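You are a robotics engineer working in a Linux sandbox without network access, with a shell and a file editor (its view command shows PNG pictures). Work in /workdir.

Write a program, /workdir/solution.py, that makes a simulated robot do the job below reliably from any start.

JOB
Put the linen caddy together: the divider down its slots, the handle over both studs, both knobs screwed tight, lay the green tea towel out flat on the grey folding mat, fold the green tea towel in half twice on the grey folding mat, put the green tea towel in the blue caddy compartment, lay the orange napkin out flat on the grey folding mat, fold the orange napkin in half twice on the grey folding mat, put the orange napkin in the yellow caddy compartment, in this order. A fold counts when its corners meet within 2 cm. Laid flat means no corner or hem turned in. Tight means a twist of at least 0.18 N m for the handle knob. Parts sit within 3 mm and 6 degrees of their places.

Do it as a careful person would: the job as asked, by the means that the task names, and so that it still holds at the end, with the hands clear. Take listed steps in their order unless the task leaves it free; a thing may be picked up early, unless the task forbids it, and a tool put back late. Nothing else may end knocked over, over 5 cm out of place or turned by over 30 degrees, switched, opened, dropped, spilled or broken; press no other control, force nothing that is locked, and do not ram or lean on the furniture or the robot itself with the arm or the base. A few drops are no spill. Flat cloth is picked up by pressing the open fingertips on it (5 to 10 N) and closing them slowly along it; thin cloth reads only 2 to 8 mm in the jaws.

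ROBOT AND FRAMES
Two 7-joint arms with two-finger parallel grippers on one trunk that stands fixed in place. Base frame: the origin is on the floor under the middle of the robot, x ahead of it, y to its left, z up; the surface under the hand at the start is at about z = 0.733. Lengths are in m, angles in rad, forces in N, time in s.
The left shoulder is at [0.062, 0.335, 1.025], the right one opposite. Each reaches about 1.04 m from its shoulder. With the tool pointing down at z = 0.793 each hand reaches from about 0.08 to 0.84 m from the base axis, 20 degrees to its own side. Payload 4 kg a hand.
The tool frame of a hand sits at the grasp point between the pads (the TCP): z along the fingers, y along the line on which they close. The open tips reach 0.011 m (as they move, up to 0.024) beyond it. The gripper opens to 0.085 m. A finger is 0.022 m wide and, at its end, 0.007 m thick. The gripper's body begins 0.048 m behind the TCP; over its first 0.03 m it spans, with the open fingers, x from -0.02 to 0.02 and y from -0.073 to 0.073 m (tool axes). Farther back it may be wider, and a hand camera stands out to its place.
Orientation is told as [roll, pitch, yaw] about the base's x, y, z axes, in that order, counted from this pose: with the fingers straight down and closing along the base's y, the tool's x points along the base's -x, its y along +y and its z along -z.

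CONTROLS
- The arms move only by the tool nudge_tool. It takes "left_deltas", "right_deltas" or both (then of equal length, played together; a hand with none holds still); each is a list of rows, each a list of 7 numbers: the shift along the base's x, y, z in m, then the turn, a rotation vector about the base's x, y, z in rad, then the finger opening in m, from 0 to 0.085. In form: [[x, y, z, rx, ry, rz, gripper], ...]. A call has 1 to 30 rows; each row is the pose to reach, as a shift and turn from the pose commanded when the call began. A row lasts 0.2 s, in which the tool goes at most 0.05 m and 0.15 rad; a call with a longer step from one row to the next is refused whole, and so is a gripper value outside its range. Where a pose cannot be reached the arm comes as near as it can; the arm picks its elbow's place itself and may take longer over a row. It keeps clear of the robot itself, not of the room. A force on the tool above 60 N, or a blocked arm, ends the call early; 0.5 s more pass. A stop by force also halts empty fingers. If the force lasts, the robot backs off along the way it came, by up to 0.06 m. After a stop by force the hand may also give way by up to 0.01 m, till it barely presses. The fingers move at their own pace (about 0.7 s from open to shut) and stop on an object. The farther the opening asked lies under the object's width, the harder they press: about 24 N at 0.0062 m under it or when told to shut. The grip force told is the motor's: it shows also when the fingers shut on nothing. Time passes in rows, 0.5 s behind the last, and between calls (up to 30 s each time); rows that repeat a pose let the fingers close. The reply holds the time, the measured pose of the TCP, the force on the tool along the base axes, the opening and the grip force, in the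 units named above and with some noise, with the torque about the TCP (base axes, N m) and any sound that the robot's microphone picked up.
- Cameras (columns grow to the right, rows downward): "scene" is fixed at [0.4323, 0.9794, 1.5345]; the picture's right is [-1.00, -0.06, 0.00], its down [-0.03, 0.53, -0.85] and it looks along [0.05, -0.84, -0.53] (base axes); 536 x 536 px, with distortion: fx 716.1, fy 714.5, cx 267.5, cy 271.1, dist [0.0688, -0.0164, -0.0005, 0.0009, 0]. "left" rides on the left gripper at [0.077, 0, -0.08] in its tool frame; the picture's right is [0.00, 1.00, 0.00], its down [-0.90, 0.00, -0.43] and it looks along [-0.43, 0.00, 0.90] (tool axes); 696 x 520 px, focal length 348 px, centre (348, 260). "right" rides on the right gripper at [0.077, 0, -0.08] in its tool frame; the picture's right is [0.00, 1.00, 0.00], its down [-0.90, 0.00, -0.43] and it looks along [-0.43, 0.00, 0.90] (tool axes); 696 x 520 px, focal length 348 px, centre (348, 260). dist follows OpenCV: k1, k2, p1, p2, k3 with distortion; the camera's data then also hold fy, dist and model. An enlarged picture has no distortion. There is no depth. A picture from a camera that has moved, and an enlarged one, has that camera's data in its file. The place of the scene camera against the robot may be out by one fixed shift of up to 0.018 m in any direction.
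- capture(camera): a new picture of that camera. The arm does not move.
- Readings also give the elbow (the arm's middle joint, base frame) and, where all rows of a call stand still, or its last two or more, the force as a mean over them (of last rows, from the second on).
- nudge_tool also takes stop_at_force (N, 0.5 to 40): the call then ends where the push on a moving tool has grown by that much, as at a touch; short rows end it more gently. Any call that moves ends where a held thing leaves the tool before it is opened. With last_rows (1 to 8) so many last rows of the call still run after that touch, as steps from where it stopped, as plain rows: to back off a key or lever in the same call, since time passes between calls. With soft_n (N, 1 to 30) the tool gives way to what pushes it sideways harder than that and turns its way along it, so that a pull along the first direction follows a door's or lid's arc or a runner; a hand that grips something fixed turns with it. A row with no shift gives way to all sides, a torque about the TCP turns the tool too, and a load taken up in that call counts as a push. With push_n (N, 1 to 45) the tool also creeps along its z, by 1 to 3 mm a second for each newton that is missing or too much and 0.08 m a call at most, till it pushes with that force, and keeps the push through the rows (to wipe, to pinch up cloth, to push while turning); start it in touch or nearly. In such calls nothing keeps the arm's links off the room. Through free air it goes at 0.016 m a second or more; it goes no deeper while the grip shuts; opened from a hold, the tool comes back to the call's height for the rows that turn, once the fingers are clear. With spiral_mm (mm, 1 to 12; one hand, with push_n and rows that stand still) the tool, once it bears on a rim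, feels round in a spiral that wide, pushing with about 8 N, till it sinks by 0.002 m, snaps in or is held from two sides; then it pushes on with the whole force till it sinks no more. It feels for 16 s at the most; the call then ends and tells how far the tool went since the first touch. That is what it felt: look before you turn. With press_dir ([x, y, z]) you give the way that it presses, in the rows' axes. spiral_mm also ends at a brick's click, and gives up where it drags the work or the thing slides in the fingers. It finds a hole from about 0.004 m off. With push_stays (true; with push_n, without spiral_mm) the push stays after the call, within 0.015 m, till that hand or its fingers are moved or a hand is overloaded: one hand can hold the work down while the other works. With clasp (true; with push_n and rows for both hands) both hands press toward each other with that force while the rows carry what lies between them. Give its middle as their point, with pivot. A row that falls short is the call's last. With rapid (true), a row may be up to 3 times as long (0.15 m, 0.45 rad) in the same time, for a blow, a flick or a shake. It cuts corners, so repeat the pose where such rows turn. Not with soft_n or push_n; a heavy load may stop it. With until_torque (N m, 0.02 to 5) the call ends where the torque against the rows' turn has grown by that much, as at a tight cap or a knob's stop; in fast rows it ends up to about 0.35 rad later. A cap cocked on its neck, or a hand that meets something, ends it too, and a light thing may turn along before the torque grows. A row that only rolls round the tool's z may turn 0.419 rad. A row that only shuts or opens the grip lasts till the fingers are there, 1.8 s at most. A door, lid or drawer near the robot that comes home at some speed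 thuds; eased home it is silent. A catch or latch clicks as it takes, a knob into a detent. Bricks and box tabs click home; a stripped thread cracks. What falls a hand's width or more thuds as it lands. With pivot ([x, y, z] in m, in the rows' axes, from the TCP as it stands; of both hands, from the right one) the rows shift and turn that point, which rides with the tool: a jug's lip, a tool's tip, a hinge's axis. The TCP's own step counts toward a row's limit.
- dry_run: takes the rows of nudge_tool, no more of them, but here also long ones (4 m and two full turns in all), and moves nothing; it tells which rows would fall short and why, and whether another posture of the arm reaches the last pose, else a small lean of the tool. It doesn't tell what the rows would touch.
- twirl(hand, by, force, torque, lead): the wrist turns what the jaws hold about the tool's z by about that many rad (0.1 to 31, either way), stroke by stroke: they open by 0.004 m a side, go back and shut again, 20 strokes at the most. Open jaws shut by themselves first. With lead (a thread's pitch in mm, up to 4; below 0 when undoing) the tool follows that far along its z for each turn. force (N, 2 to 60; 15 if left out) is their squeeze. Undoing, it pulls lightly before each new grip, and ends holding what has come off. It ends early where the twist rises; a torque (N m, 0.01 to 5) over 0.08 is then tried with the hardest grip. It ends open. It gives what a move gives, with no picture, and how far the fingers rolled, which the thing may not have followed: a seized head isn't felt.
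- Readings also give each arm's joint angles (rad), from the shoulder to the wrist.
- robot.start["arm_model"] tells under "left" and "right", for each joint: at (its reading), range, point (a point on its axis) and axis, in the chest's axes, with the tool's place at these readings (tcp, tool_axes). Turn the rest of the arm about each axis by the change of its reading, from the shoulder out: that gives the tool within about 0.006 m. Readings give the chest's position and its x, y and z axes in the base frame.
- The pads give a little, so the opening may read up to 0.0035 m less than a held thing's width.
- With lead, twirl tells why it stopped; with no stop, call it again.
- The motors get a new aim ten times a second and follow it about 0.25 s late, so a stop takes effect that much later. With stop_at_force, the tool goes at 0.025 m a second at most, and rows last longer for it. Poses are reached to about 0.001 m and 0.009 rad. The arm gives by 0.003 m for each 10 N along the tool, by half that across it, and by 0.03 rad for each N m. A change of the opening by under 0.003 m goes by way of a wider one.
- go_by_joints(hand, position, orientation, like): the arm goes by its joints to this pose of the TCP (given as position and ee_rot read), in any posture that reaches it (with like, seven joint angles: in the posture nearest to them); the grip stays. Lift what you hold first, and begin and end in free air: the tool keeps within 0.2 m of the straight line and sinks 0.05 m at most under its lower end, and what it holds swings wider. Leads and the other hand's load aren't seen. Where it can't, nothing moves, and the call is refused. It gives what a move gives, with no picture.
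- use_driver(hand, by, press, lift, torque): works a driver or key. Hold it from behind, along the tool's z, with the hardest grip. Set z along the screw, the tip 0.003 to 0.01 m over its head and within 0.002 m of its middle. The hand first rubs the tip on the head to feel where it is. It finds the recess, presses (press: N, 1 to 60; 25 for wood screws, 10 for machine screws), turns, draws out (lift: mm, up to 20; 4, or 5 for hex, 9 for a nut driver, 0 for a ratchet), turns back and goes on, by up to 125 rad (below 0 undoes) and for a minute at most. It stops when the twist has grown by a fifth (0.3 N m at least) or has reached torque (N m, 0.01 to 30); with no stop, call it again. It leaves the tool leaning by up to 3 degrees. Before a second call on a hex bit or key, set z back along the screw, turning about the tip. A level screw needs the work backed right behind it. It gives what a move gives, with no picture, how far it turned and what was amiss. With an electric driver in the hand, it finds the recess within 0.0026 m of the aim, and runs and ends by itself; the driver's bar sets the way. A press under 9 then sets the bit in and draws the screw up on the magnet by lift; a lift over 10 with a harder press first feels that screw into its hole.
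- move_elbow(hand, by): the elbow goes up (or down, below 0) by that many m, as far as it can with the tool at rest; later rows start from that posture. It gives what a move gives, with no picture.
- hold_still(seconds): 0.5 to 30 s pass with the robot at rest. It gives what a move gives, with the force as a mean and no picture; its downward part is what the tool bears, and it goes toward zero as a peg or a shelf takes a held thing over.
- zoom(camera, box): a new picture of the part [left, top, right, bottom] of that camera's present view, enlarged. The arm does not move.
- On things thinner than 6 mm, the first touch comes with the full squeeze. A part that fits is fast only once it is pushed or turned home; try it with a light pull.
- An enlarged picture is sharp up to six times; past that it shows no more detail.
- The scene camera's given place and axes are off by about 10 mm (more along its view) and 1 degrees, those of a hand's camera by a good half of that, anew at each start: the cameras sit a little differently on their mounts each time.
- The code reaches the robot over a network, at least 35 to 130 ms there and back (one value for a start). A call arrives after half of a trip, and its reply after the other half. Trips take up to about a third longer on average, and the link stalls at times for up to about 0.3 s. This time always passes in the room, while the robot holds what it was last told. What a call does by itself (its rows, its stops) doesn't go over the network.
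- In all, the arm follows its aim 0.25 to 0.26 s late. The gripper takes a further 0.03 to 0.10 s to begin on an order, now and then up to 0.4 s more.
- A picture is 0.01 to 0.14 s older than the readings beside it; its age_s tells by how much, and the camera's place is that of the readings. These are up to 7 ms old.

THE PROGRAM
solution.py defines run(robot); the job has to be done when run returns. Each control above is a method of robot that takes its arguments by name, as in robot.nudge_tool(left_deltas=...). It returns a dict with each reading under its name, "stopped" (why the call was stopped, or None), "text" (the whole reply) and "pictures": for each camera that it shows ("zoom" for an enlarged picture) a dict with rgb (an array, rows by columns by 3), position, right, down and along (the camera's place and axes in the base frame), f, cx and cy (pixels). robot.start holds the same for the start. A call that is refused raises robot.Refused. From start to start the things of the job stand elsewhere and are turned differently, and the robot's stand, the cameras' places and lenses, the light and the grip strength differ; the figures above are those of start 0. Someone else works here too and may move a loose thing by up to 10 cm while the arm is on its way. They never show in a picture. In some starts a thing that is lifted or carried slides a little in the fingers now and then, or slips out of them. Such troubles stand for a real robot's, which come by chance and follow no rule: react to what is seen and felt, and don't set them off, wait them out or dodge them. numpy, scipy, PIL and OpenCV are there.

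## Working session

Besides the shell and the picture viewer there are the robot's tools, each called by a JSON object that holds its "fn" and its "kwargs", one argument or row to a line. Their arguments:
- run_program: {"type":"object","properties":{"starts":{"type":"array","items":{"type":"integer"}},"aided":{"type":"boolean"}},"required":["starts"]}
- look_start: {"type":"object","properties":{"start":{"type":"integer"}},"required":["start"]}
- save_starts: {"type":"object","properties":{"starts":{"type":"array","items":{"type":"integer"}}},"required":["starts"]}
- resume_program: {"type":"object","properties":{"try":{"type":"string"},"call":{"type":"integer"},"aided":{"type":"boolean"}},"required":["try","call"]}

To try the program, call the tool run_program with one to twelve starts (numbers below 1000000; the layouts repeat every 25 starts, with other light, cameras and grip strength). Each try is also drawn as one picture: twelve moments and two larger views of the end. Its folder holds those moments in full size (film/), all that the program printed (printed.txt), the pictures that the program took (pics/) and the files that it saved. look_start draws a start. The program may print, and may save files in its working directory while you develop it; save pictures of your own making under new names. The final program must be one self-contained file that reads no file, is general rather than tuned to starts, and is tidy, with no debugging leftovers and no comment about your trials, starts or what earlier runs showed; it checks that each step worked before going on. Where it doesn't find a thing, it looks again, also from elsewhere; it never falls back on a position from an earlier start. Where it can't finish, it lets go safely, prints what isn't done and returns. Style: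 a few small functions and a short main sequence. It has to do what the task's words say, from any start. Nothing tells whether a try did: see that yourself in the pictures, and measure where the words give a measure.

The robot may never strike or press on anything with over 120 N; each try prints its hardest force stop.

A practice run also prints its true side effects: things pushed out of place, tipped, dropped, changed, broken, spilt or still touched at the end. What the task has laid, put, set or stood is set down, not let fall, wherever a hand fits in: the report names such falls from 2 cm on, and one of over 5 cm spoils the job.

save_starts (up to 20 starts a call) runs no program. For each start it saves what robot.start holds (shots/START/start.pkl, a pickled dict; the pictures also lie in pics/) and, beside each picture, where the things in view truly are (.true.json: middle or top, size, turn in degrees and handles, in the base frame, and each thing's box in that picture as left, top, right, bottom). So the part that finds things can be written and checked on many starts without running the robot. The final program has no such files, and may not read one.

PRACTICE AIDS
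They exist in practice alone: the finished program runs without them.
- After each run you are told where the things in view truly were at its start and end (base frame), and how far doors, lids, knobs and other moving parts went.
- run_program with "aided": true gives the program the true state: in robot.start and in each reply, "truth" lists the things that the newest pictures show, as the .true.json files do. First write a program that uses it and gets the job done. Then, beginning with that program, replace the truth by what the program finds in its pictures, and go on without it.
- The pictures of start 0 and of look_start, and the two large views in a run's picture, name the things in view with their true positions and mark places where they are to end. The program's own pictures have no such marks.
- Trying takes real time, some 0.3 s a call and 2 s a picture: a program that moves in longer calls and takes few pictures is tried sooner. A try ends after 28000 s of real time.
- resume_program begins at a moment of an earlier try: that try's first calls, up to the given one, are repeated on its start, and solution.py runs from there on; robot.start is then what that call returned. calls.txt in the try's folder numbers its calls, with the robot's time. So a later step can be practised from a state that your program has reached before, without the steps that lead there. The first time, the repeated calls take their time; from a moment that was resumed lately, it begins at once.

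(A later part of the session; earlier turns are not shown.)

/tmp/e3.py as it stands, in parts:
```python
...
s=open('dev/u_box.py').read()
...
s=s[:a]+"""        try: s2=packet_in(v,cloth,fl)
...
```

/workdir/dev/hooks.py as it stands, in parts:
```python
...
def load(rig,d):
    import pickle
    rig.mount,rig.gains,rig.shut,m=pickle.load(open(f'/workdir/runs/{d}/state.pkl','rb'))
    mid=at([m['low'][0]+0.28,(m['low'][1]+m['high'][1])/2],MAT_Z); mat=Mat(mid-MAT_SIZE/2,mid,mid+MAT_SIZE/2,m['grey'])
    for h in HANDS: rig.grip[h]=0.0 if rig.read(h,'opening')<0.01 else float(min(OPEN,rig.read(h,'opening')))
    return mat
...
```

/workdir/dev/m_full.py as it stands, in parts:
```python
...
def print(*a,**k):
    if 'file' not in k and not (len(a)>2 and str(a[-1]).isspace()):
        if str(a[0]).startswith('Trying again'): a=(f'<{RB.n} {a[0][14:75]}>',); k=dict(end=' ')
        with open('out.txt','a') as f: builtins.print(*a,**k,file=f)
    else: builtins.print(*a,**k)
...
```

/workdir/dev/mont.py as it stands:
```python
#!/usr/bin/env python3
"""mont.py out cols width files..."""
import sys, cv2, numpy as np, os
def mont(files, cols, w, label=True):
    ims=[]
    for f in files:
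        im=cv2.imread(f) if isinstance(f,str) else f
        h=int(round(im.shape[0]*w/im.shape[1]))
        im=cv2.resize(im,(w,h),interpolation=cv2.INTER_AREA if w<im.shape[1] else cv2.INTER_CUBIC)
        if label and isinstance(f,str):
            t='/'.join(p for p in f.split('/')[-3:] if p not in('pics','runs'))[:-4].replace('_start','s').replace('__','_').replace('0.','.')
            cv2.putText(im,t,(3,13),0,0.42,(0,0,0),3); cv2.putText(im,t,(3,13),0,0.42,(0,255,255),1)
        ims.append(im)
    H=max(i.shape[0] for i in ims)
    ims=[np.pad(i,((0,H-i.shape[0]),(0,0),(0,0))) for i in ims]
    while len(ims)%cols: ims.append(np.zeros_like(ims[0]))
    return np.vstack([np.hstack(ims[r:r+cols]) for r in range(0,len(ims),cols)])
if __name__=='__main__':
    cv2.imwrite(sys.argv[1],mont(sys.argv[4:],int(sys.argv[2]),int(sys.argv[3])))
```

```bash
cd /workdir; cat src/d_cloth.py | head -c 29500
```

```text
# ---------------------------------------------------------------- seeing cloth

Cloth = namedtuple("Cloth", "name colour width length floor spring")  # spring: how far a folded half slips back
TOWEL = Cloth("green tea towel", "green", 0.29, 0.41, "blue", 0.012)
NAPKIN = Cloth("orange napkin", "orange", 0.31, 0.31, "yellow", 0.007)
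# Its place on the outline, where its hems would meet, where the cloth ends, how far short, the way inward, its angle.
Corner = namedtuple("Corner", "index point tip short inward angle")


def line_through(points):
    """A point and the way of the line that most of the points follow."""
    dx, dy, x, y = cv2.fitLine(np.float32(points[:, :2] * 1000), cv2.DIST_HUBER, 1, 0.01, 0.001).ravel()
    way = at([dx, dy])
    return at([x / 1000, y / 1000], points[0, 2]), way * np.sign(way @ (points[-1] - points[0]))


class Shape:
    """A cloth's outline in even steps, counter-clockwise, with the plan and the mask that show it."""
    STEP = 0.002

    def __init__(self, plan, mask, outline):
        self.plan, self.mask = plan, mask
        self.whole = np.sum(~shrunk(plan.seen, 3)[plan.cells(outline)]) < 5
        area = cv2.contourArea(np.float32(outline[:, :2]), oriented=True)
        outline = gaussian_filter1d(outline[::1 if area > 0 else -1], 1.5, axis=0, mode="wrap")
        run = np.r_[0, np.cumsum(apart(outline[1:], outline[:-1]))]
        self.outline = np.column_stack([np.interp(np.arange(0, run[-1], self.STEP), run, c) for c in outline.T])
        self.area, self.middle = abs(area), self.outline.mean(axis=0)

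    def stretch(self, index, start, end):
        steps = np.rint(np.linspace(start, end, 50) / self.STEP).astype(int)
        return self.outline.take(index + steps, axis=0, mode="wrap")

    def run(self, start, end):
        return (end - start) % len(self.outline) * self.STEP

    def corner(self, index, after=0.09, before=0.09):
        a, u = line_through(self.stretch(index, 0.03, max(after, 0.04)))
        b, v = line_through(self.stretch(index, -0.03, -max(before, 0.04)))
        angle = (heading(v) - heading(u) + 0.5) % (2 * np.pi) - 0.5
        point = a + u * np.cross(b - a, v)[2] / np.sin(angle) if 1 < angle < 2.2 else self.outline[index]
        inward, near = toward(heading(u) + angle / 2), self.stretch(index, -0.05, 0.05)
        aside = np.abs(np.cross(near - point, inward)[:, 2])
        short = ((near - point) @ inward)[aside < aside.min() + 0.008].min()
        return Corner(index, point, point + inward * short, short, inward, angle)

    def corner_near(self, corner):
        return self.corner(np.argmin(apart(self.outline, corner.point - 0.03 * corner.inward)), 0.07, 0.07)

    def corners(self):
        """All places where the outline turns sharply outward."""
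        chords = (np.roll(self.outline, -40, axis=0) - np.roll(self.outline, -10, axis=0)) @ [1, 1j, 0]
        turn = gaussian_filter1d((np.angle(chords / np.roll(chords, 50)) + 2.2) % (2 * np.pi) - 2.2, 5, mode="wrap")
        sharpest = (turn == maximum_filter1d(turn, 41, mode="wrap")) & (turn > 0.9)
        return [self.corner(index) for index in np.flatnonzero(sharpest)]

    def quad(self):
        """The near left, near right, far right and far left corners of the four-sided figure that fits."""
        turn = wrapped(heading(Box(self.outline).along), np.pi / 2)
        ends = [np.argmax(gaussian_filter1d(self.outline @ toward(turn + eighth * np.pi / 4), 10, mode="wrap"))
                for eighth in (3, 5, 7, 1)]
        return [self.corner(end, self.run(end, ends[i - 3]) - 0.03, self.run(ends[i - 1], end) - 0.03)
                for i, end in enumerate(ends)]

    def sides(self):
        """The lengths of that figure's near, right, far and left sides."""
        points = np.array([corner.point for corner in self.quad()])
        return apart(points, np.roll(points, -1, axis=0))

    def stray(self):
        """How far the outline strays from that figure."""
        figure = np.float32([corner.point[:2] * 1000 for corner in self.quad()])
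        return max(abs(cv2.pointPolygonTest(figure, tuple(p), True)) for p in self.outline[:, :2] * 1000) / 1000


def shape_in(plan, mask):
    """The shape of the mask's largest patch, or None if that is too small for a cloth."""
    shapes = [Shape(plan, mask, outline) for outline in plan.outlines(mask)[:1]]
    return shapes[0] if shapes and shapes[0].area > 0.004 else None


def cloth_plan(mat, view):
    return Plan(view, mat.middle + [-0.025, 0.17, 0.003], 0.41, 0.0015)


def cloth_in(plan, cloth, mat, shade=0.0):
    """The shape of the cloth on or beside the mat, or None. On the mat, its pale stripes count in.

    What has less than this share of the cloth's brightness is left out as shade.
    """
    table = between(plan.grid, mat.low - [0.08, 0.01, 0], mat.high + [0.03, 0.35, 0])
    dyed = opened(coloured(plan.rgb, cloth.colour) & table & plan.seen, 1)
    bright = plan.rgb[..., :2].max(axis=2)
    pale = (bright > np.minimum(1.09 * plan.rgb[..., 2], 175)) & between(plan.grid, mat.low + 0.005, mat.high - 0.005)
    mask = dyed | shrunk(pale, 2) & ~shrunk(~dyed, round(0.018 / plan.step))
    return shape_in(plan, closed(mask & (bright * dyed.sum() >= shade * bright[dyed].sum()), 5))


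def find_cloth(rig, mat, cloth, near):
    """The cloth's shape, if possible from a view that shows all of it."""
    shape = None
    for hand in HANDS[:1 + rig.twisted(RIGHT)]:
        rig.park(hand)
    for yaw, height in ((np.pi, 0.5), (np.pi, 0.58), (0.5 * np.pi, 0.55), (1.5 * np.pi, 0.55)):
        shape = cloth_in(cloth_plan(mat, rig.look(RIGHT, at(near, MAT_Z), height, yaw, 0.33)), cloth, mat) or shape
        if shape and shape.whole:
            break
        near = shape.middle if shape else mat.middle + 0.1 * ASIDE
    if shape is None:
        raise Failed(f"the {cloth.name} is nowhere to be seen")
    return shape


def close_up(rig, mat, corner):
    """An enlarged plan of a corner, seen aslant from outside, so that what stands higher seems to end short."""
    point, yaw = corner.point + 0.025 * corner.inward, heading(np.maximum(corner.inward, [0, -1, 0]))
    rig.park(LEFT)
    view = rig.look(RIGHT, np.minimum(point, mat.high - [0.09, -1, -1]), 0.3, yaw, 0.45)
    return Plan(rig.enlarge(RIGHT, view, point, 0.075), point, 0.08, 0.0005)


def corner_in(plan, mat, cloth, corner):
    """The shape in a close-up, and its corner."""
    shape = cloth_in(plan, cloth, mat, 0.6)
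    if shape is None:
        raise Failed(f"the {cloth.name} is not where it was seen")
    return shape, shape.corner_near(corner)


def curl(shape, corner):
    """Grows with how short and how blunt a corner ends."""
    chords = apart(shape.stretch(corner.index, -0.038, 0.01), shape.stretch(corner.index, -0.01, 0.038))
    return corner.short + 1.5 * (chords.min() - 0.0205)


def brightness(plan, blur):
    return cv2.GaussianBlur(np.log(plan.rgb[..., :2].max(axis=2) + 1), (0, 0), blur)


def steps_in(shape, cloth):
    """The lines along which the cloth's brightness jumps, as it does at a hem that is seen from above."""
    slope = np.hypot(*np.gradient(brightness(shape.plan, 1.5)))
    plain = shrunk(coloured(shape.plan.rgb, cloth.colour) & shape.mask, 11)
    steep = slope > max(0.011, 3 * np.median(slope[shape.mask]))
    return [line for line in shape.plan.outlines(steep & plain) if len(line) > 50]


def spread(shape, corner, steps=()):
    """How far inside a corner any of its hems end, from the outline, the dark lines under them and these steps."""
    plan = shape.plan
    dark = cv2.morphologyEx(brightness(plan, 0.7), cv2.MORPH_BLACKHAT, disc(4)) > 0.1
    lines = np.vstack([corner.point, shape.stretch(corner.index, -0.03, 0.03), *steps,
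                       *plan.outlines(dark & shrunk(binary_fill_holes(shape.mask) & plan.seen, 3))])
    across = [toward(heading(corner.inward) + side * (np.pi - corner.angle) / 2) for side in (1, -1)]
    depths = (lines[apart(lines, corner.point) < 0.06] - corner.point) @ np.transpose(across)
    depths = depths[depths.max(axis=1) < 0.035 + depths.min(axis=1)]
    return np.hypot(*np.max(depths * (depths <= depths[:, ::-1]), axis=0))


# ---------------------------------------------------------------- handling cloth

INSIDE, OUTSIDE, TILT = 0.03, 0.012, 0.05  # how the fingertips stand astride an edge that they pinch


def room(mat, p):
    """How far a hand at this pose is from the wall behind the mat and from the caddy beside it."""
    balls = hull_of(p)
    handle = np.maximum((balls - at([mat.middle[0] + 0.01, mat.low[1] - 0.02], 0.875)), [-1, 0, 0])
    rim = np.maximum(balls - at([0, mat.low[1] - 0.015], 0.777), 0)[:, 1:]
    free = [mat.high[0] + 0.02 - balls[:, 0], np.linalg.norm(handle, axis=1) - 0.022, np.linalg.norm(rim, axis=1)]
    return (np.min(free, axis=0) - HULL[:, 3]).min()


def kept_clear(mat, p):
    """The pose, moved toward the mat's middle as far as the wall and the caddy ask."""
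    moved = (shifted(p, by * unit(at(mat.middle - p[:3]))) for by in np.arange(0, 0.2, 0.004))
    return next((q for q in moved if room(mat, q) > 0.014), p)


def tips_of(p):
    return p[:3] + axes_of(p)[:, 2] * TIP


def tips_at(hand, point, height, yaw, lean=(0, 0)):
    """The pose with the fingertips at this height over a point of the mat."""
    return reaching(hand, at(point, MAT_Z + height), yaw, lean, offset=(0, 0, TIP))


def stances(hand, mat, point, inward, turn=0.0, tilt=0.0):
    """Poses with the fingertips on a point and closing this way, that leave the wrist this turn; each with its cost."""
    low = heading(point - SHOULDER[hand]) + 0.3
    for lean, yaw in product(np.arange(-0.7, 0.71, 0.05), heading(inward) + np.pi * np.arange(-1.5, 3)):
        if low < min(yaw, yaw + turn) and max(yaw, yaw + turn) < low + 5.68:
            p = on_one_tip(at(point, MAT_Z), yaw, inward * tilt + np.cross(UP, inward) * lean, 0)
            if reaches(hand, p) and room(mat, p) > 0.005:
                yield abs(lean) + 10 * max(0.025 - room(mat, p), 0), p


def hold_of(corner):
    """Where the inner fingertip goes to pinch a corner."""
    return corner.tip + corner.inward * np.clip(INSIDE - corner.short, 0.018, INSIDE)


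def together(options):
    """The pairs of the hands' stances that leave room for each other, each with its cost."""
    for (a, left), (b, right) in product(options[LEFT], options[RIGHT]):
        if gap(left, right) > 0.005:
            yield a + b, {LEFT: left, RIGHT: right}


def cheapest(options):
    best = min(options, key=lambda option: option[0], default=None)
    if best is None:
        raise Failed("the cloth lies where the hands cannot get at it")
    return best[1]


def touch_down(rig, hand, stance, opening, clear=0.9):
    rig.travel({hand: drawn_back(stance, 0.06)}, opening, clear)
    rig.move({hand: shifted(stance, 0.018 * UP)}, speed=0.1)
    if apart(rig.pose(hand), stance) > 0.01 or rig.move({hand: shifted(stance, -0.02 * UP)}, stop_at_force=3):
        raise Failed("the arm does not get to the cloth")


def gather(rig, slides, opening, force):
    """Presses the fingertips on the cloth and closes them slowly, while each hand slides by that much."""
    parts = np.r_[0, 0, np.linspace(0, 1, round(opening / 0.007) + 1)]
    rig.call("nudge_tool", push_n=force, **{
        f"{hand}_deltas": [np.r_[slide * part, 0, 0, 0, opening * (1 - part)].tolist() for part in parts]
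        for hand, slide in slides.items()})
    rig.grip.update(dict.fromkeys(slides, 0))
    check_hold(rig, slides)


def holds(rig, hand):
    return rig.grip[hand] == 0 and 0.0004 < rig.width(hand) < 0.02


def check_hold(rig, hands):
    if not all(holds(rig, hand) for hand in hands):
        raise Failed("the pinch took no cloth")


def pinch(rig, hand, stance, inward, opening=INSIDE + OUTSIDE):
    """Presses the inner fingertip on the cloth and draws the other up to it. After a miss, it pinches deeper."""
    across = axes_of(stance)[:, 1]
    slide = across * np.sign(across @ inward) * opening / 2
    touch_down(rig, hand, shifted(stance, -slide), opening)
    try:
        gather(rig, {hand: slide}, opening, 6)
    except Failed:
        flat = stance[4:] - inward[:2] * (stance[4:] @ inward[:2])
        rig.go({hand: shifted(stance, 0.02 * UP)})
        touch_down(rig, hand, on_one_tip(tips_of(stance) - 0.5 * slide, stance[3], flat, 0), opening, 0)
        gather(rig, {hand: slide}, opening, 9)


def pinch_both(rig, corners, poses):
    """The nearer hand goes first, since the other arm has to reach over it."""
    for hand in sorted(HANDS, key=lambda h: poses[h][0] + 0.05 * SIDE[h]):
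        if hand == LEFT and rig.grip[RIGHT]:
            rig.park(RIGHT)
        pinch(rig, hand, poses[hand], corners[hand].inward)


def holding(hand, point, height, yaw, turn):
    """The pose, turned off the yaw of a hanging cloth, that holds a corner with no slack between the hands."""
    lean = min(np.arccos(min(np.sqrt(0.5) / np.cos(turn), 1)), 4 * height)
    return tips_at(hand, point, height, yaw + turn, toward(turn - SIDE[hand] * np.pi / 2) * lean)


def handier(rig, mat, point, inward):
    """The hand that gets at a point better, and its stance. The other one makes room."""
    hand, stance = cheapest((cost + 0.2 * (h == LEFT), (h, p))
                            for h in HANDS for cost, p in stances(h, mat, point, inward))
    rig.park(OTHER[hand])
    return hand, stance


def uncurl(rig, mat, corner):
    """Nips a tip that stands up or lies turned in, and bends its crease the other way by turning the whole corner over
    and back. False if there is no such tip to nip.
    """
    crease, inward = max(corner.short - 0.002, 0.013), corner.inward
    start, foot, opening = corner.point + 1.5 * crease * inward, corner.point + crease * inward, crease + 0.028
    hand, stance = handier(rig, mat, foot, inward)
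    poses = [on_one_tip(at(foot + (start - foot) * rest, MAT_Z), stance[3], stance[4:], opening * rest, 0)
             for rest in np.linspace(1, 0, 7)]
    touch_down(rig, hand, poses[0], opening)
    rig.call("nudge_tool", **{f"{hand}_deltas": [rig.row(poses[0], shifted(p, 0.0025 * UP), o)
                                                 for p, o in zip(poses, np.linspace(opening, 0, 7))]})
    rig.grip[hand] = 0
    nipped = holds(rig, hand)
    if nipped:
        leaning = [tips_at(hand, foot + 0.12 * inward, 0.002, stance[3], lean * inward)
                   for lean in np.linspace(0.6, 0, 7)]
        over = next((p for p in leaning if room(mat, p) > 0.015), leaning[-1])
        way = [shifted(poses[-1], 0.003 * inward + 0.022 * UP), shifted(poses[-1], 0.03 * inward + 0.045 * UP),
               shifted(poses[-1], 0.075 * inward + 0.045 * UP), shifted(over, 0.018 * UP)]
        rig.go({hand: [*way, over]}, speed=0.08)
        rig.go({hand: way[::-1]}, speed=0.08)
    rig.release([hand])
    return nipped


def slide(rig, mat, shape, goal, turn):
    """Presses the open fingers on a folded cloth, slides it to a goal and turns it square, by about that much."""
    box = Box(shape.outline)
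    turn = 1.05 * (turn - wrapped(heading(box.along), np.pi / 2))  # the cloth lags a little behind the hand
    stance = cheapest((cost + 0.01 * abs(p[3] + turn / 2 - np.pi), p)
                      for cost, p in stances(RIGHT, mat, box.middle, box.along, turn))
    touch_down(rig, RIGHT, stance, OPEN)
    rig.drag(RIGHT, goal - box.middle, turn)
    return goal


# ---------------------------------------------------------------- laying a cloth out flat

SLANT = unit([0.45, -0.89, 0])  # the line along which a cloth is drawn out, clear of the caddy and the other cloth


def near_left(mat, cloth):
    """Where a cloth that is laid out has its near left corner."""
    return at([max(mat.low[0] + 0.025, min(0.39, mat.high[0] - 0.06 - cloth.length)), mat.high[1] - 0.04])


def trail(rig, mat, cloth, hand):
    """Lets the cloth hang from one hand and trails it onto the mat, so that corners come free."""
    drop, end, here = np.hypot(cloth.width, cloth.length), near_left(mat, TOWEL) + [0.29, -0.28, 0], rig.pose(hand)
    rig.go({hand: [tips_at(hand, here, max(0.7 * drop, tips_of(here)[2] - MAT_Z), here[3]),
                   tips_at(hand, end - SLANT * (drop + 0.07), drop, 3.6)]})
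    way = ((0.25, 0.25), (0.03, 0.08), (0, 0.015))
    rig.go({hand: [tips_at(hand, end - SLANT * back, up, 3.6) for back, up in way]})
    rig.release([hand])
    return end - SLANT * drop * 0.4


def set_down(rig, mat, cloth):
    """After a mishap: frees the hands, and brings a cloth that is still in the air back onto the mat."""
    bearers = [hand for hand in HANDS if holds(rig, hand) and tips_of(rig.pose(hand))[2] > MAT_Z + 0.03]
    for hand in HANDS:
        if hand not in bearers[-1:] and (rig.grip[hand] == 0 or rig.pose(hand)[2] < 0.85):
            rig.release([hand], max(rig.grip[hand], 0.045))
    for hand in bearers[-1:]:
        rig.park(OTHER[hand])
        trail(rig, mat, cloth, hand)


def inner_points(shape):
    """The points that lie well inside a shape."""
    inside = cv2.fillPoly(np.zeros(shape.mask.shape, np.uint8), [np.int32(shape.plan.cells(shape.outline)[::-1]).T], 1)
    depth = cv2.distanceTransform(inside, cv2.DIST_L2, 5) * shape.plan.step
    return shape.plan.points(np.argwhere(depth > min(0.025, 0.8 * depth.max())))


def off(points, shape):
    """How far points are from a shape, if there is one."""
    return apart(points[:, None], shape.outline[::5]).min(axis=1) if shape else np.ones(len(points))


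def loose_part(mat, shape, other):
    """A point of the cloth that is within easy reach, clear of the other cloth and, on the mat, far from the middle."""
    points, handy = inner_points(shape), at([0.45, mat.middle[1]]) + np.random.normal(0, 0.06, 3)
    cost = apart(points, handy) - 1.2 * apart(points, shape.middle) * (points[:, 1] < mat.high[1])
    return points[np.argmin(cost - 5 * np.minimum(off(points, other), 0.07))]


def move_aside(rig, mat, other, shape):
    """Draws the nearest part of the other cloth away, toward the back of the table beside the mat."""
    points = inner_points(other)
    point = points[np.argmin(np.abs(off(points, shape) - 0.05) + 0.2 * apart(points, mat.middle))]
    rig.park(RIGHT)
    pinch(rig, LEFT, cheapest(stances(LEFT, mat, point + 0.02 * ASIDE, ASIDE)), ASIDE, 0.04)
    end, yaw = mat.high + [-0.06, 0.15, 0], rig.pose(LEFT)[3]
    way = ((point, 0.1), (end, 0.1), (end, 0.03))
    rig.go({LEFT: [kept_clear(mat, tips_at(LEFT, p, up, yaw, 0.4 * AHEAD)) for p, up in way]})
    rig.release([LEFT])


def draw_out(rig, mat, cloth, point):
    """Trails the cloth onto the mat by a pinch of its top layer."""
    across = np.cross(UP, unit(at(point - SHOULDER[RIGHT])))
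    pinch(rig, RIGHT, cheapest(stances(RIGHT, mat, point + across * 0.02, across)), across, 0.04)
    return trail(rig, mat, cloth, RIGHT)


def doubt(shape, cloth, a, b):
    """How unlike the two ends of one hem these corners look."""
    run, chord = shape.run(a.index, b.index), apart(a.tip, b.tip)
    length = min(abs(run - cloth.width), abs(run - cloth.length) + 0.1 * shape.area / (cloth.width * cloth.length))
    return length / 0.04 + (run - chord) / 0.05 + (abs(a.angle - np.pi / 2) + abs(b.angle - np.pi / 2)) / 0.5


def hem_grips(mat, cloth, shape, idle):
    """The ways to take the likelier hems: cost, then the hands' corners, stances and turns to hold the hem across.

    After idle rounds the costs are blurred, so that another way gets its turn.
    """
    pairs = [(a, b) for a, b in permutations(shape.corners(), 2) if apart(a.tip, b.tip) > 0.19]
    for pair in [pair for pair in pairs if doubt(shape, cloth, *pair) < 4.5]:
        for same_side_up, (a, b) in enumerate((pair, pair[::-1])):
            swing = wrapped(np.pi / 2 - heading(a.tip - b.tip))
            corners = {LEFT: a, RIGHT: b}
            turns = {h: swing + wrapped(-heading(c.inward) - swing, np.pi) for h, c in corners.items()}
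            blur = np.random.normal(-0.6 * abs(swing) * (idle % 2), 0.1 + 0.3 * idle)
            if abs(swing + heading(a.tip + b.tip)) < 1.85:
                options = {h: stances(h, mat, hold_of(c), c.inward, turns[h] + SIDE[h] * np.pi / 4, TILT)
                           for h, c in corners.items()}
                risk = doubt(shape, cloth, *pair) + same_side_up + 0.3 * abs(swing) + blur
                for cost, poses in together(options):
                    yield risk + cost, (corners, poses, turns)


def pull_taut(rig, longest, share=0.5):
    """Draws the hands apart, the left by this share, till the cloth is taut; how far apart the fingertips end."""
    left, right = rig.pose(LEFT), rig.pose(RIGHT)
    more = unit(tips_of(left) - tips_of(right)) * (longest - apart(tips_of(left), tips_of(right)))
    paths = {LEFT: shifted(left, more * share), RIGHT: shifted(right, more * (share - 1))}
    if rig.move(paths, speed=0.015 * share, stop_at_force=1.2):
        rig.go({LEFT: left, RIGHT: right})
        raise Failed("the cloth does not come taut between the hands")
    return apart(*(tips_of(rig.pose(hand)) for hand in HANDS))


def lay_by_hem(rig, mat, cloth, corners, poses, turns):
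    """Lets the cloth hang from both hands, stretches it and lays it down away from the robot."""
    def hands(span, way):
        wide = min(span, 0.385)
        right = np.maximum(near_left(mat, cloth) - ASIDE * (0.015 + wide), [0, mat.low[1] + 0.08, 0])
        places = {LEFT: right + ASIDE * wide, RIGHT: right + AHEAD * np.sqrt(span ** 2 - wide ** 2)}
        return {h: [kept_clear(mat, holding(h, places[h] + AHEAD * ahead, up, poses[h][3] + turns[h], SIDE[h] * turn))
                    for ahead, up, turn in way] for h in HANDS}
    pinch_both(rig, corners, poses)
    rig.go({hand: tips_at(hand, poses[hand], 0.2, poses[hand][3], poses[hand][4:]) for hand in HANDS})
    rig.go(hands(max(0.2, apart(*poses.values()) - 0.01), [(0.0, cloth.length + 0.04, 0)]))
    span = pull_taut(rig, np.hypot(cloth.width, cloth.length) + 0.03, 1) - 0.006
    drop = min(cloth.length, cloth.width * cloth.length / (span + 0.035))
    rig.go(hands(span, [(-0.09, drop + 0.01, 0)]), speed=0.1)
    rig.go(hands(span, [(0.06, drop - 0.08, 0.1), (drop - 0.17, 0.13, 0.4), (drop - 0.12, 0.08, 0.65),
                        (drop - 0.06, 0.032, np.pi / 4), (drop - 0.035, 0.026, np.pi / 4)]), speed=0.15)
    rig.release(HANDS)
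    return near_left(mat, cloth) + [drop / 2, -span / 2, 0]


def measures(shape, deep, wide, within):
    """Whether the shape is a rectangle of this size, roughly square to the robot."""
    return np.abs(shape.sides() - [wide, deep] * 2).max() < within and shape.stray() < within


def lies_flat(mat, cloth, shape, leeway):
    return (shape.area > 0.96 * cloth.width * cloth.length and measures(shape, cloth.length, cloth.width, 0.014)
            and all(c.short < 0.0045 + leeway / 2 and between(c.point, mat.low - 0.005, mat.high + 0.005)
                    for c in shape.quad())
            and any(ridge_grips(mat, shape)))


def tidy_corner(rig, mat, cloth, due):
    """Looks at a corner from close by, uncurls it as long as that helps, and draws out a pleat. Gives the curl left."""
    def inspect(near):
        shape, seen = corner_in(close_up(rig, mat, near), mat, cloth, near)
        slack = (seen.tip - due.point) @ due.inward - max(seen.short, 0.003)
        return seen, slack * (slack > 0.007), curl(shape, seen), spread(shape, seen)
    corner, worst = due, 0.035
    for enough in (0.0115, 0.013, 0.014, np.inf):
        corner, pleat, bend, ragged = inspect(corner)
        bend = bend if pleat else max(bend, ragged - 0.001)
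        if not (enough < bend < worst and uncurl(rig, mat, corner)):
            break
        worst = min(worst - 0.005, bend + 0.002)
    if pleat and bend < 0.014:
        hand, stance = handier(rig, mat, corner.tip + 0.008 * due.inward, due.inward)
        touch_down(rig, hand, stance, 0.001)
        rig.drag(hand, -pleat * due.inward)
        _, _, bend, ragged = inspect(due)
    return max(bend, ragged + 0.001)


def lay_flat(rig, mat, cloth):
    """Each laying frees the corners that hang lowest, and the next one takes the cloth by these."""
    near, best, idle, leeway = mat.middle + 0.2 * ASIDE, 0, 0, 0.015
    for _ in range(40):
        retry(3, set_down, rig, mat, cloth)
        shape = find_cloth(rig, mat, cloth, near)
        other = cloth_in(shape.plan, NAPKIN, mat) if cloth is TOWEL else None
        near, share, on_mat = shape.middle, shape.area / (cloth.width * cloth.length), shape.middle[1] < mat.high[1]
        best, idle = (share, 0) if share > best + 0.03 else (best, idle + 1)
        try:
            if on_mat and off(shape.outline, other).min() < 0.035:
                move_aside(rig, mat, other, shape)
                best = 0
                continue
            if share > 0.91:
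                lengthwise = measures(shape, cloth.length, cloth.width, 0.045)
                bends = [tidy_corner(rig, mat, cloth, c) for c in shape.quad()
                         if c.short < 0.05 and (lengthwise or c.short > 0.012)]
                shape = find_cloth(rig, mat, cloth, near)
                if max(bends, default=1) < leeway and lies_flat(mat, cloth, shape, leeway):
                    return shape
                leeway = min(leeway + 0.002 * lengthwise, 0.02)
            ways = list(hem_grips(mat, cloth, shape, idle)) if on_mat and share > 0.3 + 0.14 * idle else []
            if ways:
                near = lay_by_hem(rig, mat, cloth, *cheapest(ways))
            else:
                near = draw_out(rig, mat, cloth, loose_part(mat, shape, other))
            best = min(best, 0.88) if ways else 0
        except Failed as trouble:
            print(f"Trying again: {trouble}.")
    raise Failed(f"the {cloth.name} does not come to lie flat")
```

```bash
cd /workdir; cat > dev/t_fin.py <<'E'
import glob,json,sys,numpy as np
for col in ('orange','green'):
    print(col); R=[]
    for run in sys.argv[1:]:
        for f in sorted(glob.glob(f'runs/{run}_start*/rec.jsonl')):
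            F=None
            for l in open(f):
                r=json.loads(l)
                if r.get('cloth')!=col: continue
                if r['what']=='F': F=r
                if r['what']=='IN' and F and len(r['rel'])==3:
                    print(f.split('/')[1][:3]+f.split('/')[1][9:],F['m'],str(F['rel']).replace(' ',''),'->',r['m'],str(r['rel']).replace(' ',''),r['T'][0],F['T'][0]); R.append((F['rel'],r['rel'])); F=None
    R=np.array(R); print('med before',np.median(R[:,0],axis=0).tolist(),'after',np.median(R[:,1],axis=0).tolist())
E
python3 dev/t_fin.py 121 124; diff dev/src_124/e_fold.py src/e_fold.py | grep -n -A12 -i "def stow" | head -60
```

```text
orange
121131 _m10 [[4,-4,-4],[7,-5,-1],[10,1,-2]] -> _m10 [[6,-4,-3],[7,1,0],[9,5,-1]] [715, -495, 740] [413, 21, 738]
121133 _m12 [[0,-2,-1],[2,-11,5],[2,-9,1]] -> _m7 [[0,0,-1],[3,-4,4],[4,-1,1]] [613, -499, 738] [413, 21, 735]
121133 _m21 [[2,6,-2],[9,3,4],[15,14,-2]] -> _m21 [[1,1,-1],[9,1,5],[13,16,1]] [614, -520, 739] [409, 12, 737]
121137 _m16 [[0,7,0],[14,0,4],[14,1,2]] -> _m15 [[-2,0,-1],[11,1,3],[13,2,0]] [566, -498, 738] [359, 12, 734]
121142 _m21 [[2,0,-2],[2,-8,1],[8,-19,2]] -> _m9 [[7,1,-1],[8,2,4],[9,3,0]] [609, -500, 738] [411, 22, 736]
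121149 _m18 [[0,-2,0],[9,-10,12],[10,-4,6]] -> _m15 [[0,-3,-1],[9,-7,10],[8,0,2]] [616, -538, 738] [412, -24, 734]
121149 _m10 [[-5,-3,-3],[-1,-1,0],[4,0,0]] -> _m8 [[1,-2,-2],[4,5,0],[6,4,0]] [615, -545, 739] [416, -27, 737]
124151 _m26 [[-5,10,-1],[-7,-15,4],[3,3,7]] -> _m24 [[-3,8,0],[-4,-16,1],[5,4,9]] [723, -492, 739] [422, 16, 735]
124154 _m8 [[-8,0,-1],[-5,-4,5],[-4,-5,4]] -> _m7 [[-5,-2,-1],[-6,-3,1],[-1,0,1]] [620, -496, 738] [418, 20, 735]
124161 _m15 [[3,-4,-2],[-4,-13,0],[-5,-14,-2]] -> _m7 [[1,-5,-2],[2,-6,1],[-2,-7,0]] [570, -586, 739] [368, -76, 737]
124164 _m9 [[1,0,-3],[0,-6,4],[3,-7,0]] -> _m8 [[1,-2,-2],[6,-1,3],[7,-3,0]] [659, -506, 739] [417, 11, 737]
124172 _m15 [[2,-3,-1],[0,-12,0],[4,-14,1]] -> _m10 [[2,-3,0],[3,-5,2],[6,-8,2]] [611, -491, 737] [416, 21, 735]
med before [[0.5, -1.0, -1.5], [1.0, -7.0, 4.0], [4.0, -4.5, 1.0]] after [[1.0, -2.0, -1.0], [5.0, -2.0, 2.5], [6.5, 1.0, 0.5]]
green
121126 _m18 [[3,1,-1],[6,-5,16],[0,-1,5]] -> _m17 [[0,0,-2],[5,-3,14],[1,4,4]] [417, -506, 739] [390, 14, 735]
121131 _m11 [[-2,4,-7],[2,0,3],[0,0,1]] -> _m10 [[-4,1,-6],[2,3,2],[0,1,2]] [422, -509, 743] [393, 15, 741]
121133 _m15 [[-2,4,-2],[5,-6,7],[1,0,1]] -> _m13 [[-1,-1,-2],[9,1,6],[3,5,1]] [315, -527, 739] [388, 19, 736]
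121137 _m9 [[0,4,-5],[2,-2,1],[4,6,1]] -> _m10 [[-1,3,-6],[1,2,0],[4,8,1]] [267, -510, 743] [338, 16, 739]
121138 _m10 [[1,-3,-2],[5,-1,7],[7,1,3]] -> _m10 [[4,-4,-2],[4,-1,8],[6,3,3]] [369, -508, 739] [389, 17, 737]
121139 _m9 [[-2,0,-1],[-2,-2,8],[-5,-5,1]] -> _m9 [[-3,-3,-1],[-5,-4,6],[-5,-3,0]] [374, -499, 740] [400, 16, 737]
121142 _m8 [[-2,-2,-1],[2,-2,4],[0,-8,2]] -> _m8 [[1,-1,-2],[4,0,5],[4,0,2]] [319, -503, 740] [385, 24, 738]
121144 _m11 [[1,4,-4],[7,5,1],[2,11,-2]] -> _m15 [[-1,0,-5],[9,8,-1],[6,13,-3]] [321, -609, 742] [386, -92, 738]
121145 _m9 [[-1,2,-5],[5,-3,0],[4,-3,-2]] -> _m9 [[0,-1,-5],[6,-1,1],[5,4,1]] [270, -547, 745] [339, -37, 744]
121149 _m8 [[1,-2,-2],[5,-4,5],[2,-5,1]] -> _m9 [[2,-4,-2],[2,-2,7],[4,1,2]] [321, -546, 741] [392, -26, 743]
124151 _m13 [[-3,-2,-1],[-7,-7,9],[-6,-7,4]] -> _m13 [[-3,-1,-1],[-8,-3,10],[-5,0,3]] [429, -496, 738] [395, 23, 735]
124152 _m23 [[-1,1,-2],[1,-2,13],[13,-17,2]] -> _m20 [[1,-3,-1],[-1,-6,13],[13,-15,3]] [315, -504, 738] [389, 20, 736]
124154 _m6 [[0,-3,-2],[0,0,3],[0,1,2]] -> _m8 [[1,-3,-2],[-1,1,3],[0,4,2]] [326, -500, 739] [383, 22, 736]
124155 _m18 [[1,0,-3],[-4,-13,9],[-3,-13,7]] -> _m16 [[1,-2,-3],[-6,-11,8],[-3,-8,7]] [317, -509, 740] [390, 23, 737]
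124161 _m10 [[1,-2,-1],[-2,-6,8],[-4,-9,1]] -> _m11 [[0,-2,-1],[-3,-6,9],[-3,-3,1]] [276, -595, 738] [341, -75, 735]
124164 _m13 [[0,-4,-2],[-2,-6,9],[-2,-11,7]] -> _m13 [[2,-6,-2],[-3,-4,10],[0,-4,7]] [370, -496, 739] [391, 16, 736]
124166 _m16 [[-1,-5,0],[-5,-11,9],[-3,-15,5]] -> _m13 [[0,-6,0],[-5,-8,7],[-4,-11,5]] [321, -504, 737] [392, 17, 734]
124168 _m18 [[-13,11,-1],[-10,4,10],[-14,8,7]] -> _m19 [[-12,7,-1],[-8,7,10],[-11,13,8]] [330, -565, 738] [404, -37, 735]
124171 _m14 [[2,2,0],[4,5,12],[3,6,4]] -> _m10 [[1,0,-1],[4,2,8],[5,6,2]] [315, -502, 738] [384, 15, 734]
124172 _m14 [[-2,-1,-3],[1,-6,10],[-3,-5,0]] -> _m13 [[-1,-2,-3],[1,-3,10],[-2,0,1]] [319, -504, 740] [396, 19, 737]
124173 _m8 [[2,4,-2],[1,-3,2],[5,4,1]] -> _m8 [[0,-1,-2],[0,-3,2],[5,3,1]] [332, -498, 739] [386, 17, 736]
med before [[0.0, 0.0, -2.0], [1.0, -3.0, 8.0], [0.0, -3.0, 2.0]] after [[0.0, -1.0, -2.0], [1.0, -2.0, 7.0], [1.0, 1.0, 2.0]]
```

```bash
cd /workdir; ls shots | tr '\n' ' '; python3 - <<'E'
import glob,json,re
for d in sorted(glob.glob('shots/*'),key=lambda s:int(s.split('/')[1])):
    T={}
    for f in glob.glob(d+'/**/*.true.json',recursive=True):
        j=json.load(open(f))
        for t in (j if isinstance(j,list) else j.get('things',[])): T[t['name']]=t
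    c=T.get('linen caddy')
    print(d, c and (c['centre'],c['yaw']), [ (k,T[k]['centre']) for k in T if 'mat' in k])
print(json.dumps({k:v for k,v in T.items() if 'cadd' in k})[:1500])
E
cat dev/u_box.py; cat dev/u_lib.py
```

```text
0 1 10 11 12 13 14 15 16 17 18 19 2 20 21 22 23 24 3 4 5 6 7 8 9 from u_lib import *
ims=[];cs=[]
for run in sys.argv[1:]:
  for d in sorted(glob.glob(f'/workdir/runs/{run}_start*')):
    fs=pics(d); mat,g=setup(fs); V=lambda f:View(pic(f),np.zeros(6),g)
    for i,f in enumerate(fs):
        if 'right' not in f: continue
        e=json.load(open(f[:-4]+'.json'))['position']
        if not (e[1]<mat.low[1]-0.1 and 1.04<e[2]<1.085 and i>60): continue
        v=V(f); cloth=TOWEL if centre(v,.74)[0]<mat.middle[0] else NAPKIN
        prev=[q for q in fs[:i] if 'right' in q]
        fl=floor_in(V(prev[-1]),cloth.floor) or floor_in(V(prev[-2]),cloth.floor)
        if fl is None: continue
        try: s2=packet_in(v,cloth,fl)
        except Failed: print(f,'none'); continue
        p=pp=s2.plan; c2=s2.corner_near(s2.quad()[0]); st=steps_in(s2,cloth); print(d[-3:],cloth.colour[0],'S%.0f'%(spread(s2,c2,st)*1000),'' if still_neat(cloth,s2) else 'NOT',end='| ')
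        im=np.ascontiguousarray(np.uint8(pp.rgb.clip(0,255))); im[pp.cells(s2.outline)]=(255,255,255); cv2.circle(im,tuple(int(q) for q in pp.cells(c2.point)[::-1]),2,(255,0,0),-1)
        u=np.clip(np.array(pp.cells(c2.point+0.015*c2.inward)),70,490)
        cs.append(label(im[u[0]-70:u[0]+70,u[1]-70:u[1]+70,::-1],f'{d[-3:]} S{spread(s2,c2,st)*1000:.0f}'))
        ims.append(label(np.uint8(p.rgb.clip(0,255))[...,::-1],f'{d[-3:]} {os.path.basename(f)[:4]}'))
cv2.imwrite('/workdir/view/a.png',mont(ims,7,210)); cv2.imwrite('/workdir/view/b.png',mont(cs,9,170))
import sys,json,glob,os; sys.path.insert(0,'/workdir'); sys.path.insert(0,'/workdir/dev')
from solution import *
from mont import mont
np.set_printoptions(precision=3,suppress=True,linewidth=200)
def pic(f):
    j=json.load(open(f[:-4]+'.json')); j['rgb']=cv2.imread(f)[...,::-1]; return j
def pics(d):
    return sorted((f for f in glob.glob(d+'/pics/*.png') if '/000_' not in f),key=lambda f:int(os.path.basename(f).split('_')[0]))
def setup(fs):
    for f in fs[:4]:
        mat=mat_in(View(pic(f),np.zeros(6),np.ones(3)))
        if mat: return mat,125/mat.grey
def attempts(fs):
    """(index of the flat picture, of the left picture, of the neat zoom or None, of the in-box picture or None)"""
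    firstzoom=next(i for i,f in enumerate(fs) if 'zoom' in f)
    return [i for i,f in enumerate(fs) if 'left' in f and i>firstzoom]
def label(im,t):
    im=np.ascontiguousarray(im); cv2.putText(im,t,(3,15),0,0.5,(0,0,0),3); cv2.putText(im,t,(3,15),0,0.5,(0,255,255),1); return im
def centre(v,z):
    r=np.r_[(np.array(v.rgb.shape[1::-1])/2-v.centre)/v.f,1]@v.axes; return v.eye+r*(z-v.eye[2])/r[2]Traceback (most recent call last):
  File "<stdin>", line 8, in <module>
KeyError: 'centre'
```

```bash
cd /workdir; python3 - <<'E'
import glob,json,re
for d in sorted(glob.glob('shots/*'),key=lambda s:int(s.split('/')[1])):
    T={}
    for f in glob.glob(d+'/**/*.true.json',recursive=True):
        j=json.load(open(f))
        for t in (j if isinstance(j,list) else j.get('things',[])): T[t['name']]=t
    c=T.get('linen caddy')
    print(d[6:], {k:v for k,v in c.items() if k in('middle','top','turn','yaw','centre')},end=' | ')
print(); print(json.dumps({k:v for k,v in T.items() if 'cadd' in k})[:1500])
E
python3 dev/u_box.py 126
```

```text
0 {'centre': [0.54, -0.545, 0.805], 'yaw': -90.0} | 1 {'centre': [0.64, -0.545, 0.805], 'yaw': -90.0} | 2 {'centre': [0.54, -0.545, 0.805], 'yaw': -90.0} | 3 {'centre': [0.54, -0.545, 0.805], 'yaw': -90.0} | 4 {'centre': [0.54, -0.545, 0.805], 'yaw': -90.0} | 5 {'centre': [0.54, -0.545, 0.805], 'yaw': -90.0} | 6 {'centre': [0.64, -0.545, 0.805], 'yaw': -90.0} | 7 {'centre': [0.49, -0.545, 0.805], 'yaw': -90.0} | 8 {'centre': [0.54, -0.545, 0.805], 'yaw': -90.0} | 9 {'centre': [0.54, -0.645, 0.805], 'yaw': -90.0} | 10 {'centre': [0.49, -0.545, 0.805], 'yaw': -90.0} | 11 {'centre': [0.49, -0.645, 0.805], 'yaw': -90.0} | 12 {'centre': [0.49, -0.545, 0.805], 'yaw': -90.0} | 13 {'centre': [0.59, -0.545, 0.805], 'yaw': -90.0} | 14 {'centre': [0.59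, -0.545, 0.805], 'yaw': -90.0} | 15 {'centre': [0.49, -0.595, 0.805], 'yaw': -90.0} | 16 {'centre': [0.54, -0.545, 0.805], 'yaw': -90.0} | 17 {'centre': [0.54, -0.545, 0.805], 'yaw': -90.0} | 18 {'centre': [0.54, -0.595, 0.805], 'yaw': -90.0} | 19 {'centre': [0.54, -0.645, 0.805], 'yaw': -90.0} | 20 {'centre': [0.49, -0.595, 0.805], 'yaw': -90.0} | 21 {'centre': [0.54, -0.545, 0.805], 'yaw': -90.0} | 22 {'centre': [0.54, -0.545, 0.805], 'yaw': -90.0} | 23 {'centre': [0.54, -0.545, 0.805], 'yaw': -90.0} | 24 {'centre': [0.54, -0.595, 0.805], 'yaw': -90.0} | 
{"caddy divider": {"name": "caddy divider", "centre": [0.645, -0.16, 0.761], "size": [0.212, 0.015, 0.056], "yaw": 147.0, "tilt": 0, "foot_top_z": [0.733, 0.789], "box": [151, 175, 246, 329]}, "caddy handle": {"name": "caddy handle", "centre": [0.414, -0.155, 0.741], "size": [0.264, 0.026, 0.016], "yaw": -30.0, "tilt": 0, "foot_top_z": [0.733, 0.749], "box": [116, 0, 196, 161]}, "blue caddy compartment": {"name": "blue caddy compartment", "top": [0.429, -0.595, 0.736], "size": [0.212, 0.247], "yaw": -90.0}, "yellow caddy compartment": {"name": "yellow caddy compartment", "top": [0.672, -0.595, 0.736], "size": [0.212, 0.207], "yaw": -90.0}, "linen caddy": {"name": "linen caddy", "centre": [0.54, -0.595, 0.805], "size": [0.254, 0.49, 0.15], "yaw": -90.0, "tilt": 0, "foot_top_z": [0.73, 0.88], "box": [0, 311, 10, 337]}}
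212 g S1 | 212 o S6 | 213 g S1 | 213 o S14 | 214 g S2 | 214 o S4 | 215 g S3 | 215 o S20 NOT| 215 o S6 | 216 g S5 | 216 o S5 | 217 g S3 | 217 o S56 NOT| 217 o S15 | 218 g S4 | 218 o S2 | 219 g S2 | 219 o S3 | 220 g S1 | 220 o S0 | 221 g S13 | 221 o S3 | 222 g S4 | 222 o S18 NOT| 222 o S1 | 223 g S1 | 223 o S3 | 
```

View /workdir/view/a.png

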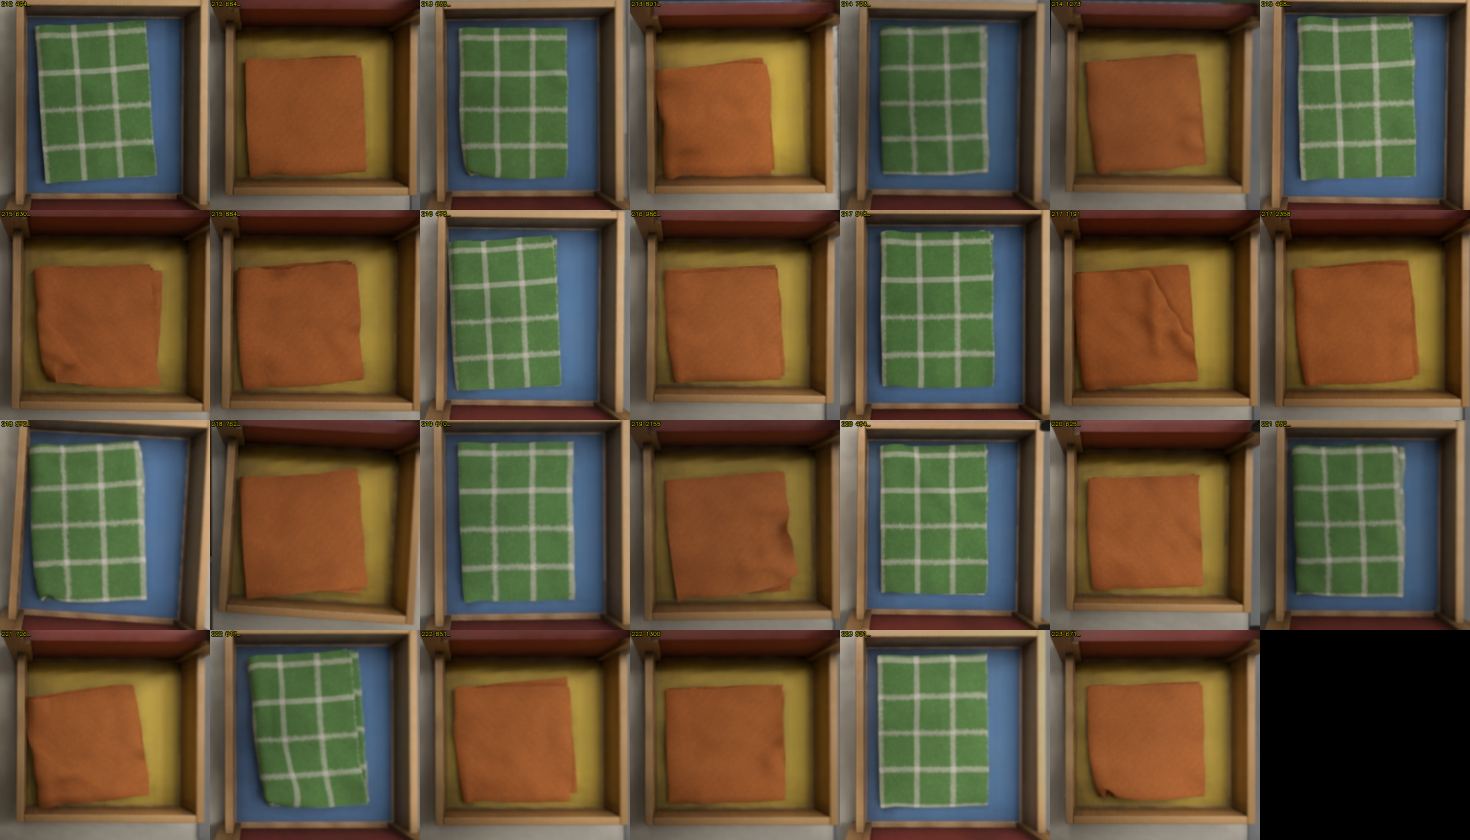

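```bash
cd /workdir; python3 - <<'E'
for s in (218,221):
    L=[l.split() for l in open(f'runs/126_start{s}/calls.txt')]
    t=0;out=[]
    for n,tt,_,name in L[:330]:
        tt=float(tt); out.append(f"{n}:{'' if name=='nudge_tool' else name[:3].upper()}{tt-t:.1f}"); t=tt
    tw=[i for i,l in enumerate(L) if l[3]=='twirl']
    print(s,' '.join(out[105:tw[-1]+1]))
E
```

```text
218 106:1.2 107:0.8 108:2.7 109:1.3 110:2.6 111:1.2 112:2.6 113:6.6 114:1.0 115:CAP0.1 116:2.6 117:CAP0.1 118:1.5 119:CAP0.1 120:2.9 121:CAP0.1 122:2.7 123:CAP0.1 124:1.9 125:0.8 126:0.9 127:2.4 128:0.8 129:0.8 130:0.8 131:1.3 132:3.2 133:1.2 134:3.9 135:0.8 136:1.1 137:0.8 138:0.8 139:1.6 140:1.4 141:1.0 142:0.8 143:1.8 144:1.0 145:0.8 146:1.8 147:2.1 148:3.6 149:0.8 150:2.5 151:1.3 152:1.0 153:2.9 154:CAP0.1 155:2.5 156:CAP0.1 157:1.3 158:CAP0.1 159:3.0 160:CAP0.2 161:2.5 162:CAP0.1 163:2.0 164:0.8 165:0.8 166:2.6 167:0.8 168:0.8 169:1.2 170:3.3 171:1.3 172:3.6 173:0.9 174:1.2 175:1.6 176:17.9 177:0.8 178:1.5 179:1.2 180:0.8 181:1.2 182:TWI62.1 183:TWI71.7 184:TWI48.8 185:3.6 186:CAP0.1 187:3.4 188:CAP0.1 189:2.7 190:CAP0.1 191:3.0 192:CAP0.1 193:3.3 194:CAP0.1 195:2.3 196:2.6 197:1.2 198:4.0 199:1.3 200:3.5 201:0.8 202:1.1 203:0.8 204:0.9 205:1.6 206:1.0 207:1.5 208:1.0 209:1.2 210:TWI62.5 211:TWI72.7 212:TWI48.7
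221 106:0.8 107:2.6 108:1.1 109:2.7 110:1.1 111:2.6 112:6.5 113:1.0 114:CAP0.1 115:3.2 116:CAP0.1 117:1.3 118:CAP0.0 119:3.4 120:CAP0.1 121:3.3 122:CAP0.0 123:2.1 124:1.5 125:2.4 126:1.1 127:3.2 128:1.3 129:0.8 130:0.7 131:1.0 132:1.6 133:17.2 134:0.9 135:1.4 136:17.2 137:0.9 138:3.6 139:0.8 140:2.5 141:1.2 142:0.9 143:3.6 144:CAP0.0 145:3.3 146:CAP0.0 147:1.3 148:CAP0.1 149:2.8 150:CAP0.1 151:3.2 152:CAP0.1 153:2.4 154:2.3 155:0.8 156:0.7 157:0.8 158:1.2 159:3.0 160:1.3 161:3.5 162:0.8 163:1.7 164:1.6 165:0.9 166:1.6 167:1.0 168:0.7 169:1.2 170:TWI62.4 171:TWI71.6 172:TWI48.5 173:3.4 174:CAP0.1 175:2.6 176:CAP0.0 177:1.7 178:CAP0.1 179:2.5 180:CAP0.1 181:3.1 182:CAP0.1 183:3.2 184:CAP0.1 185:3.9 186:CAP0.0 187:4.0 188:CAP0.1 189:3.8 190:CAP0.1 191:3.2 192:CAP0.1 193:3.3 194:CAP0.0 195:3.5 196:CAP0.0 197:4.0 198:6.6 199:1.2 200:6.6 201:3.9 202:2.7 203:2.5 204:1.2 205:1.7 206:3.5 207:CAP0.1 208:3.3 209:CAP0.1 210:2.4 211:CAP0.1 212:3.7 213:2.3 214:1.1 215:1.0 216:3.4 217:2.9 218:1.0 219:1.0 220:2.7 221:CAP0.1 222:2.6 223:CAP0.1 224:3.3 225:CAP0.0 226:2.5 227:CAP0.0 228:2.6 229:CAP0.1 230:2.5 231:CAP0.0 232:2.8 233:0.8 234:2.3 235:0.8 236:1.2 237:3.0 238:1.9 239:3.4 240:1.6 241:0.9 242:0.8 243:0.8 244:1.7 245:17.8 246:0.9 247:1.5 248:0.9 249:0.8 250:1.2 251:TWI62.1 252:TWI71.8 253:TWI48.3
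```

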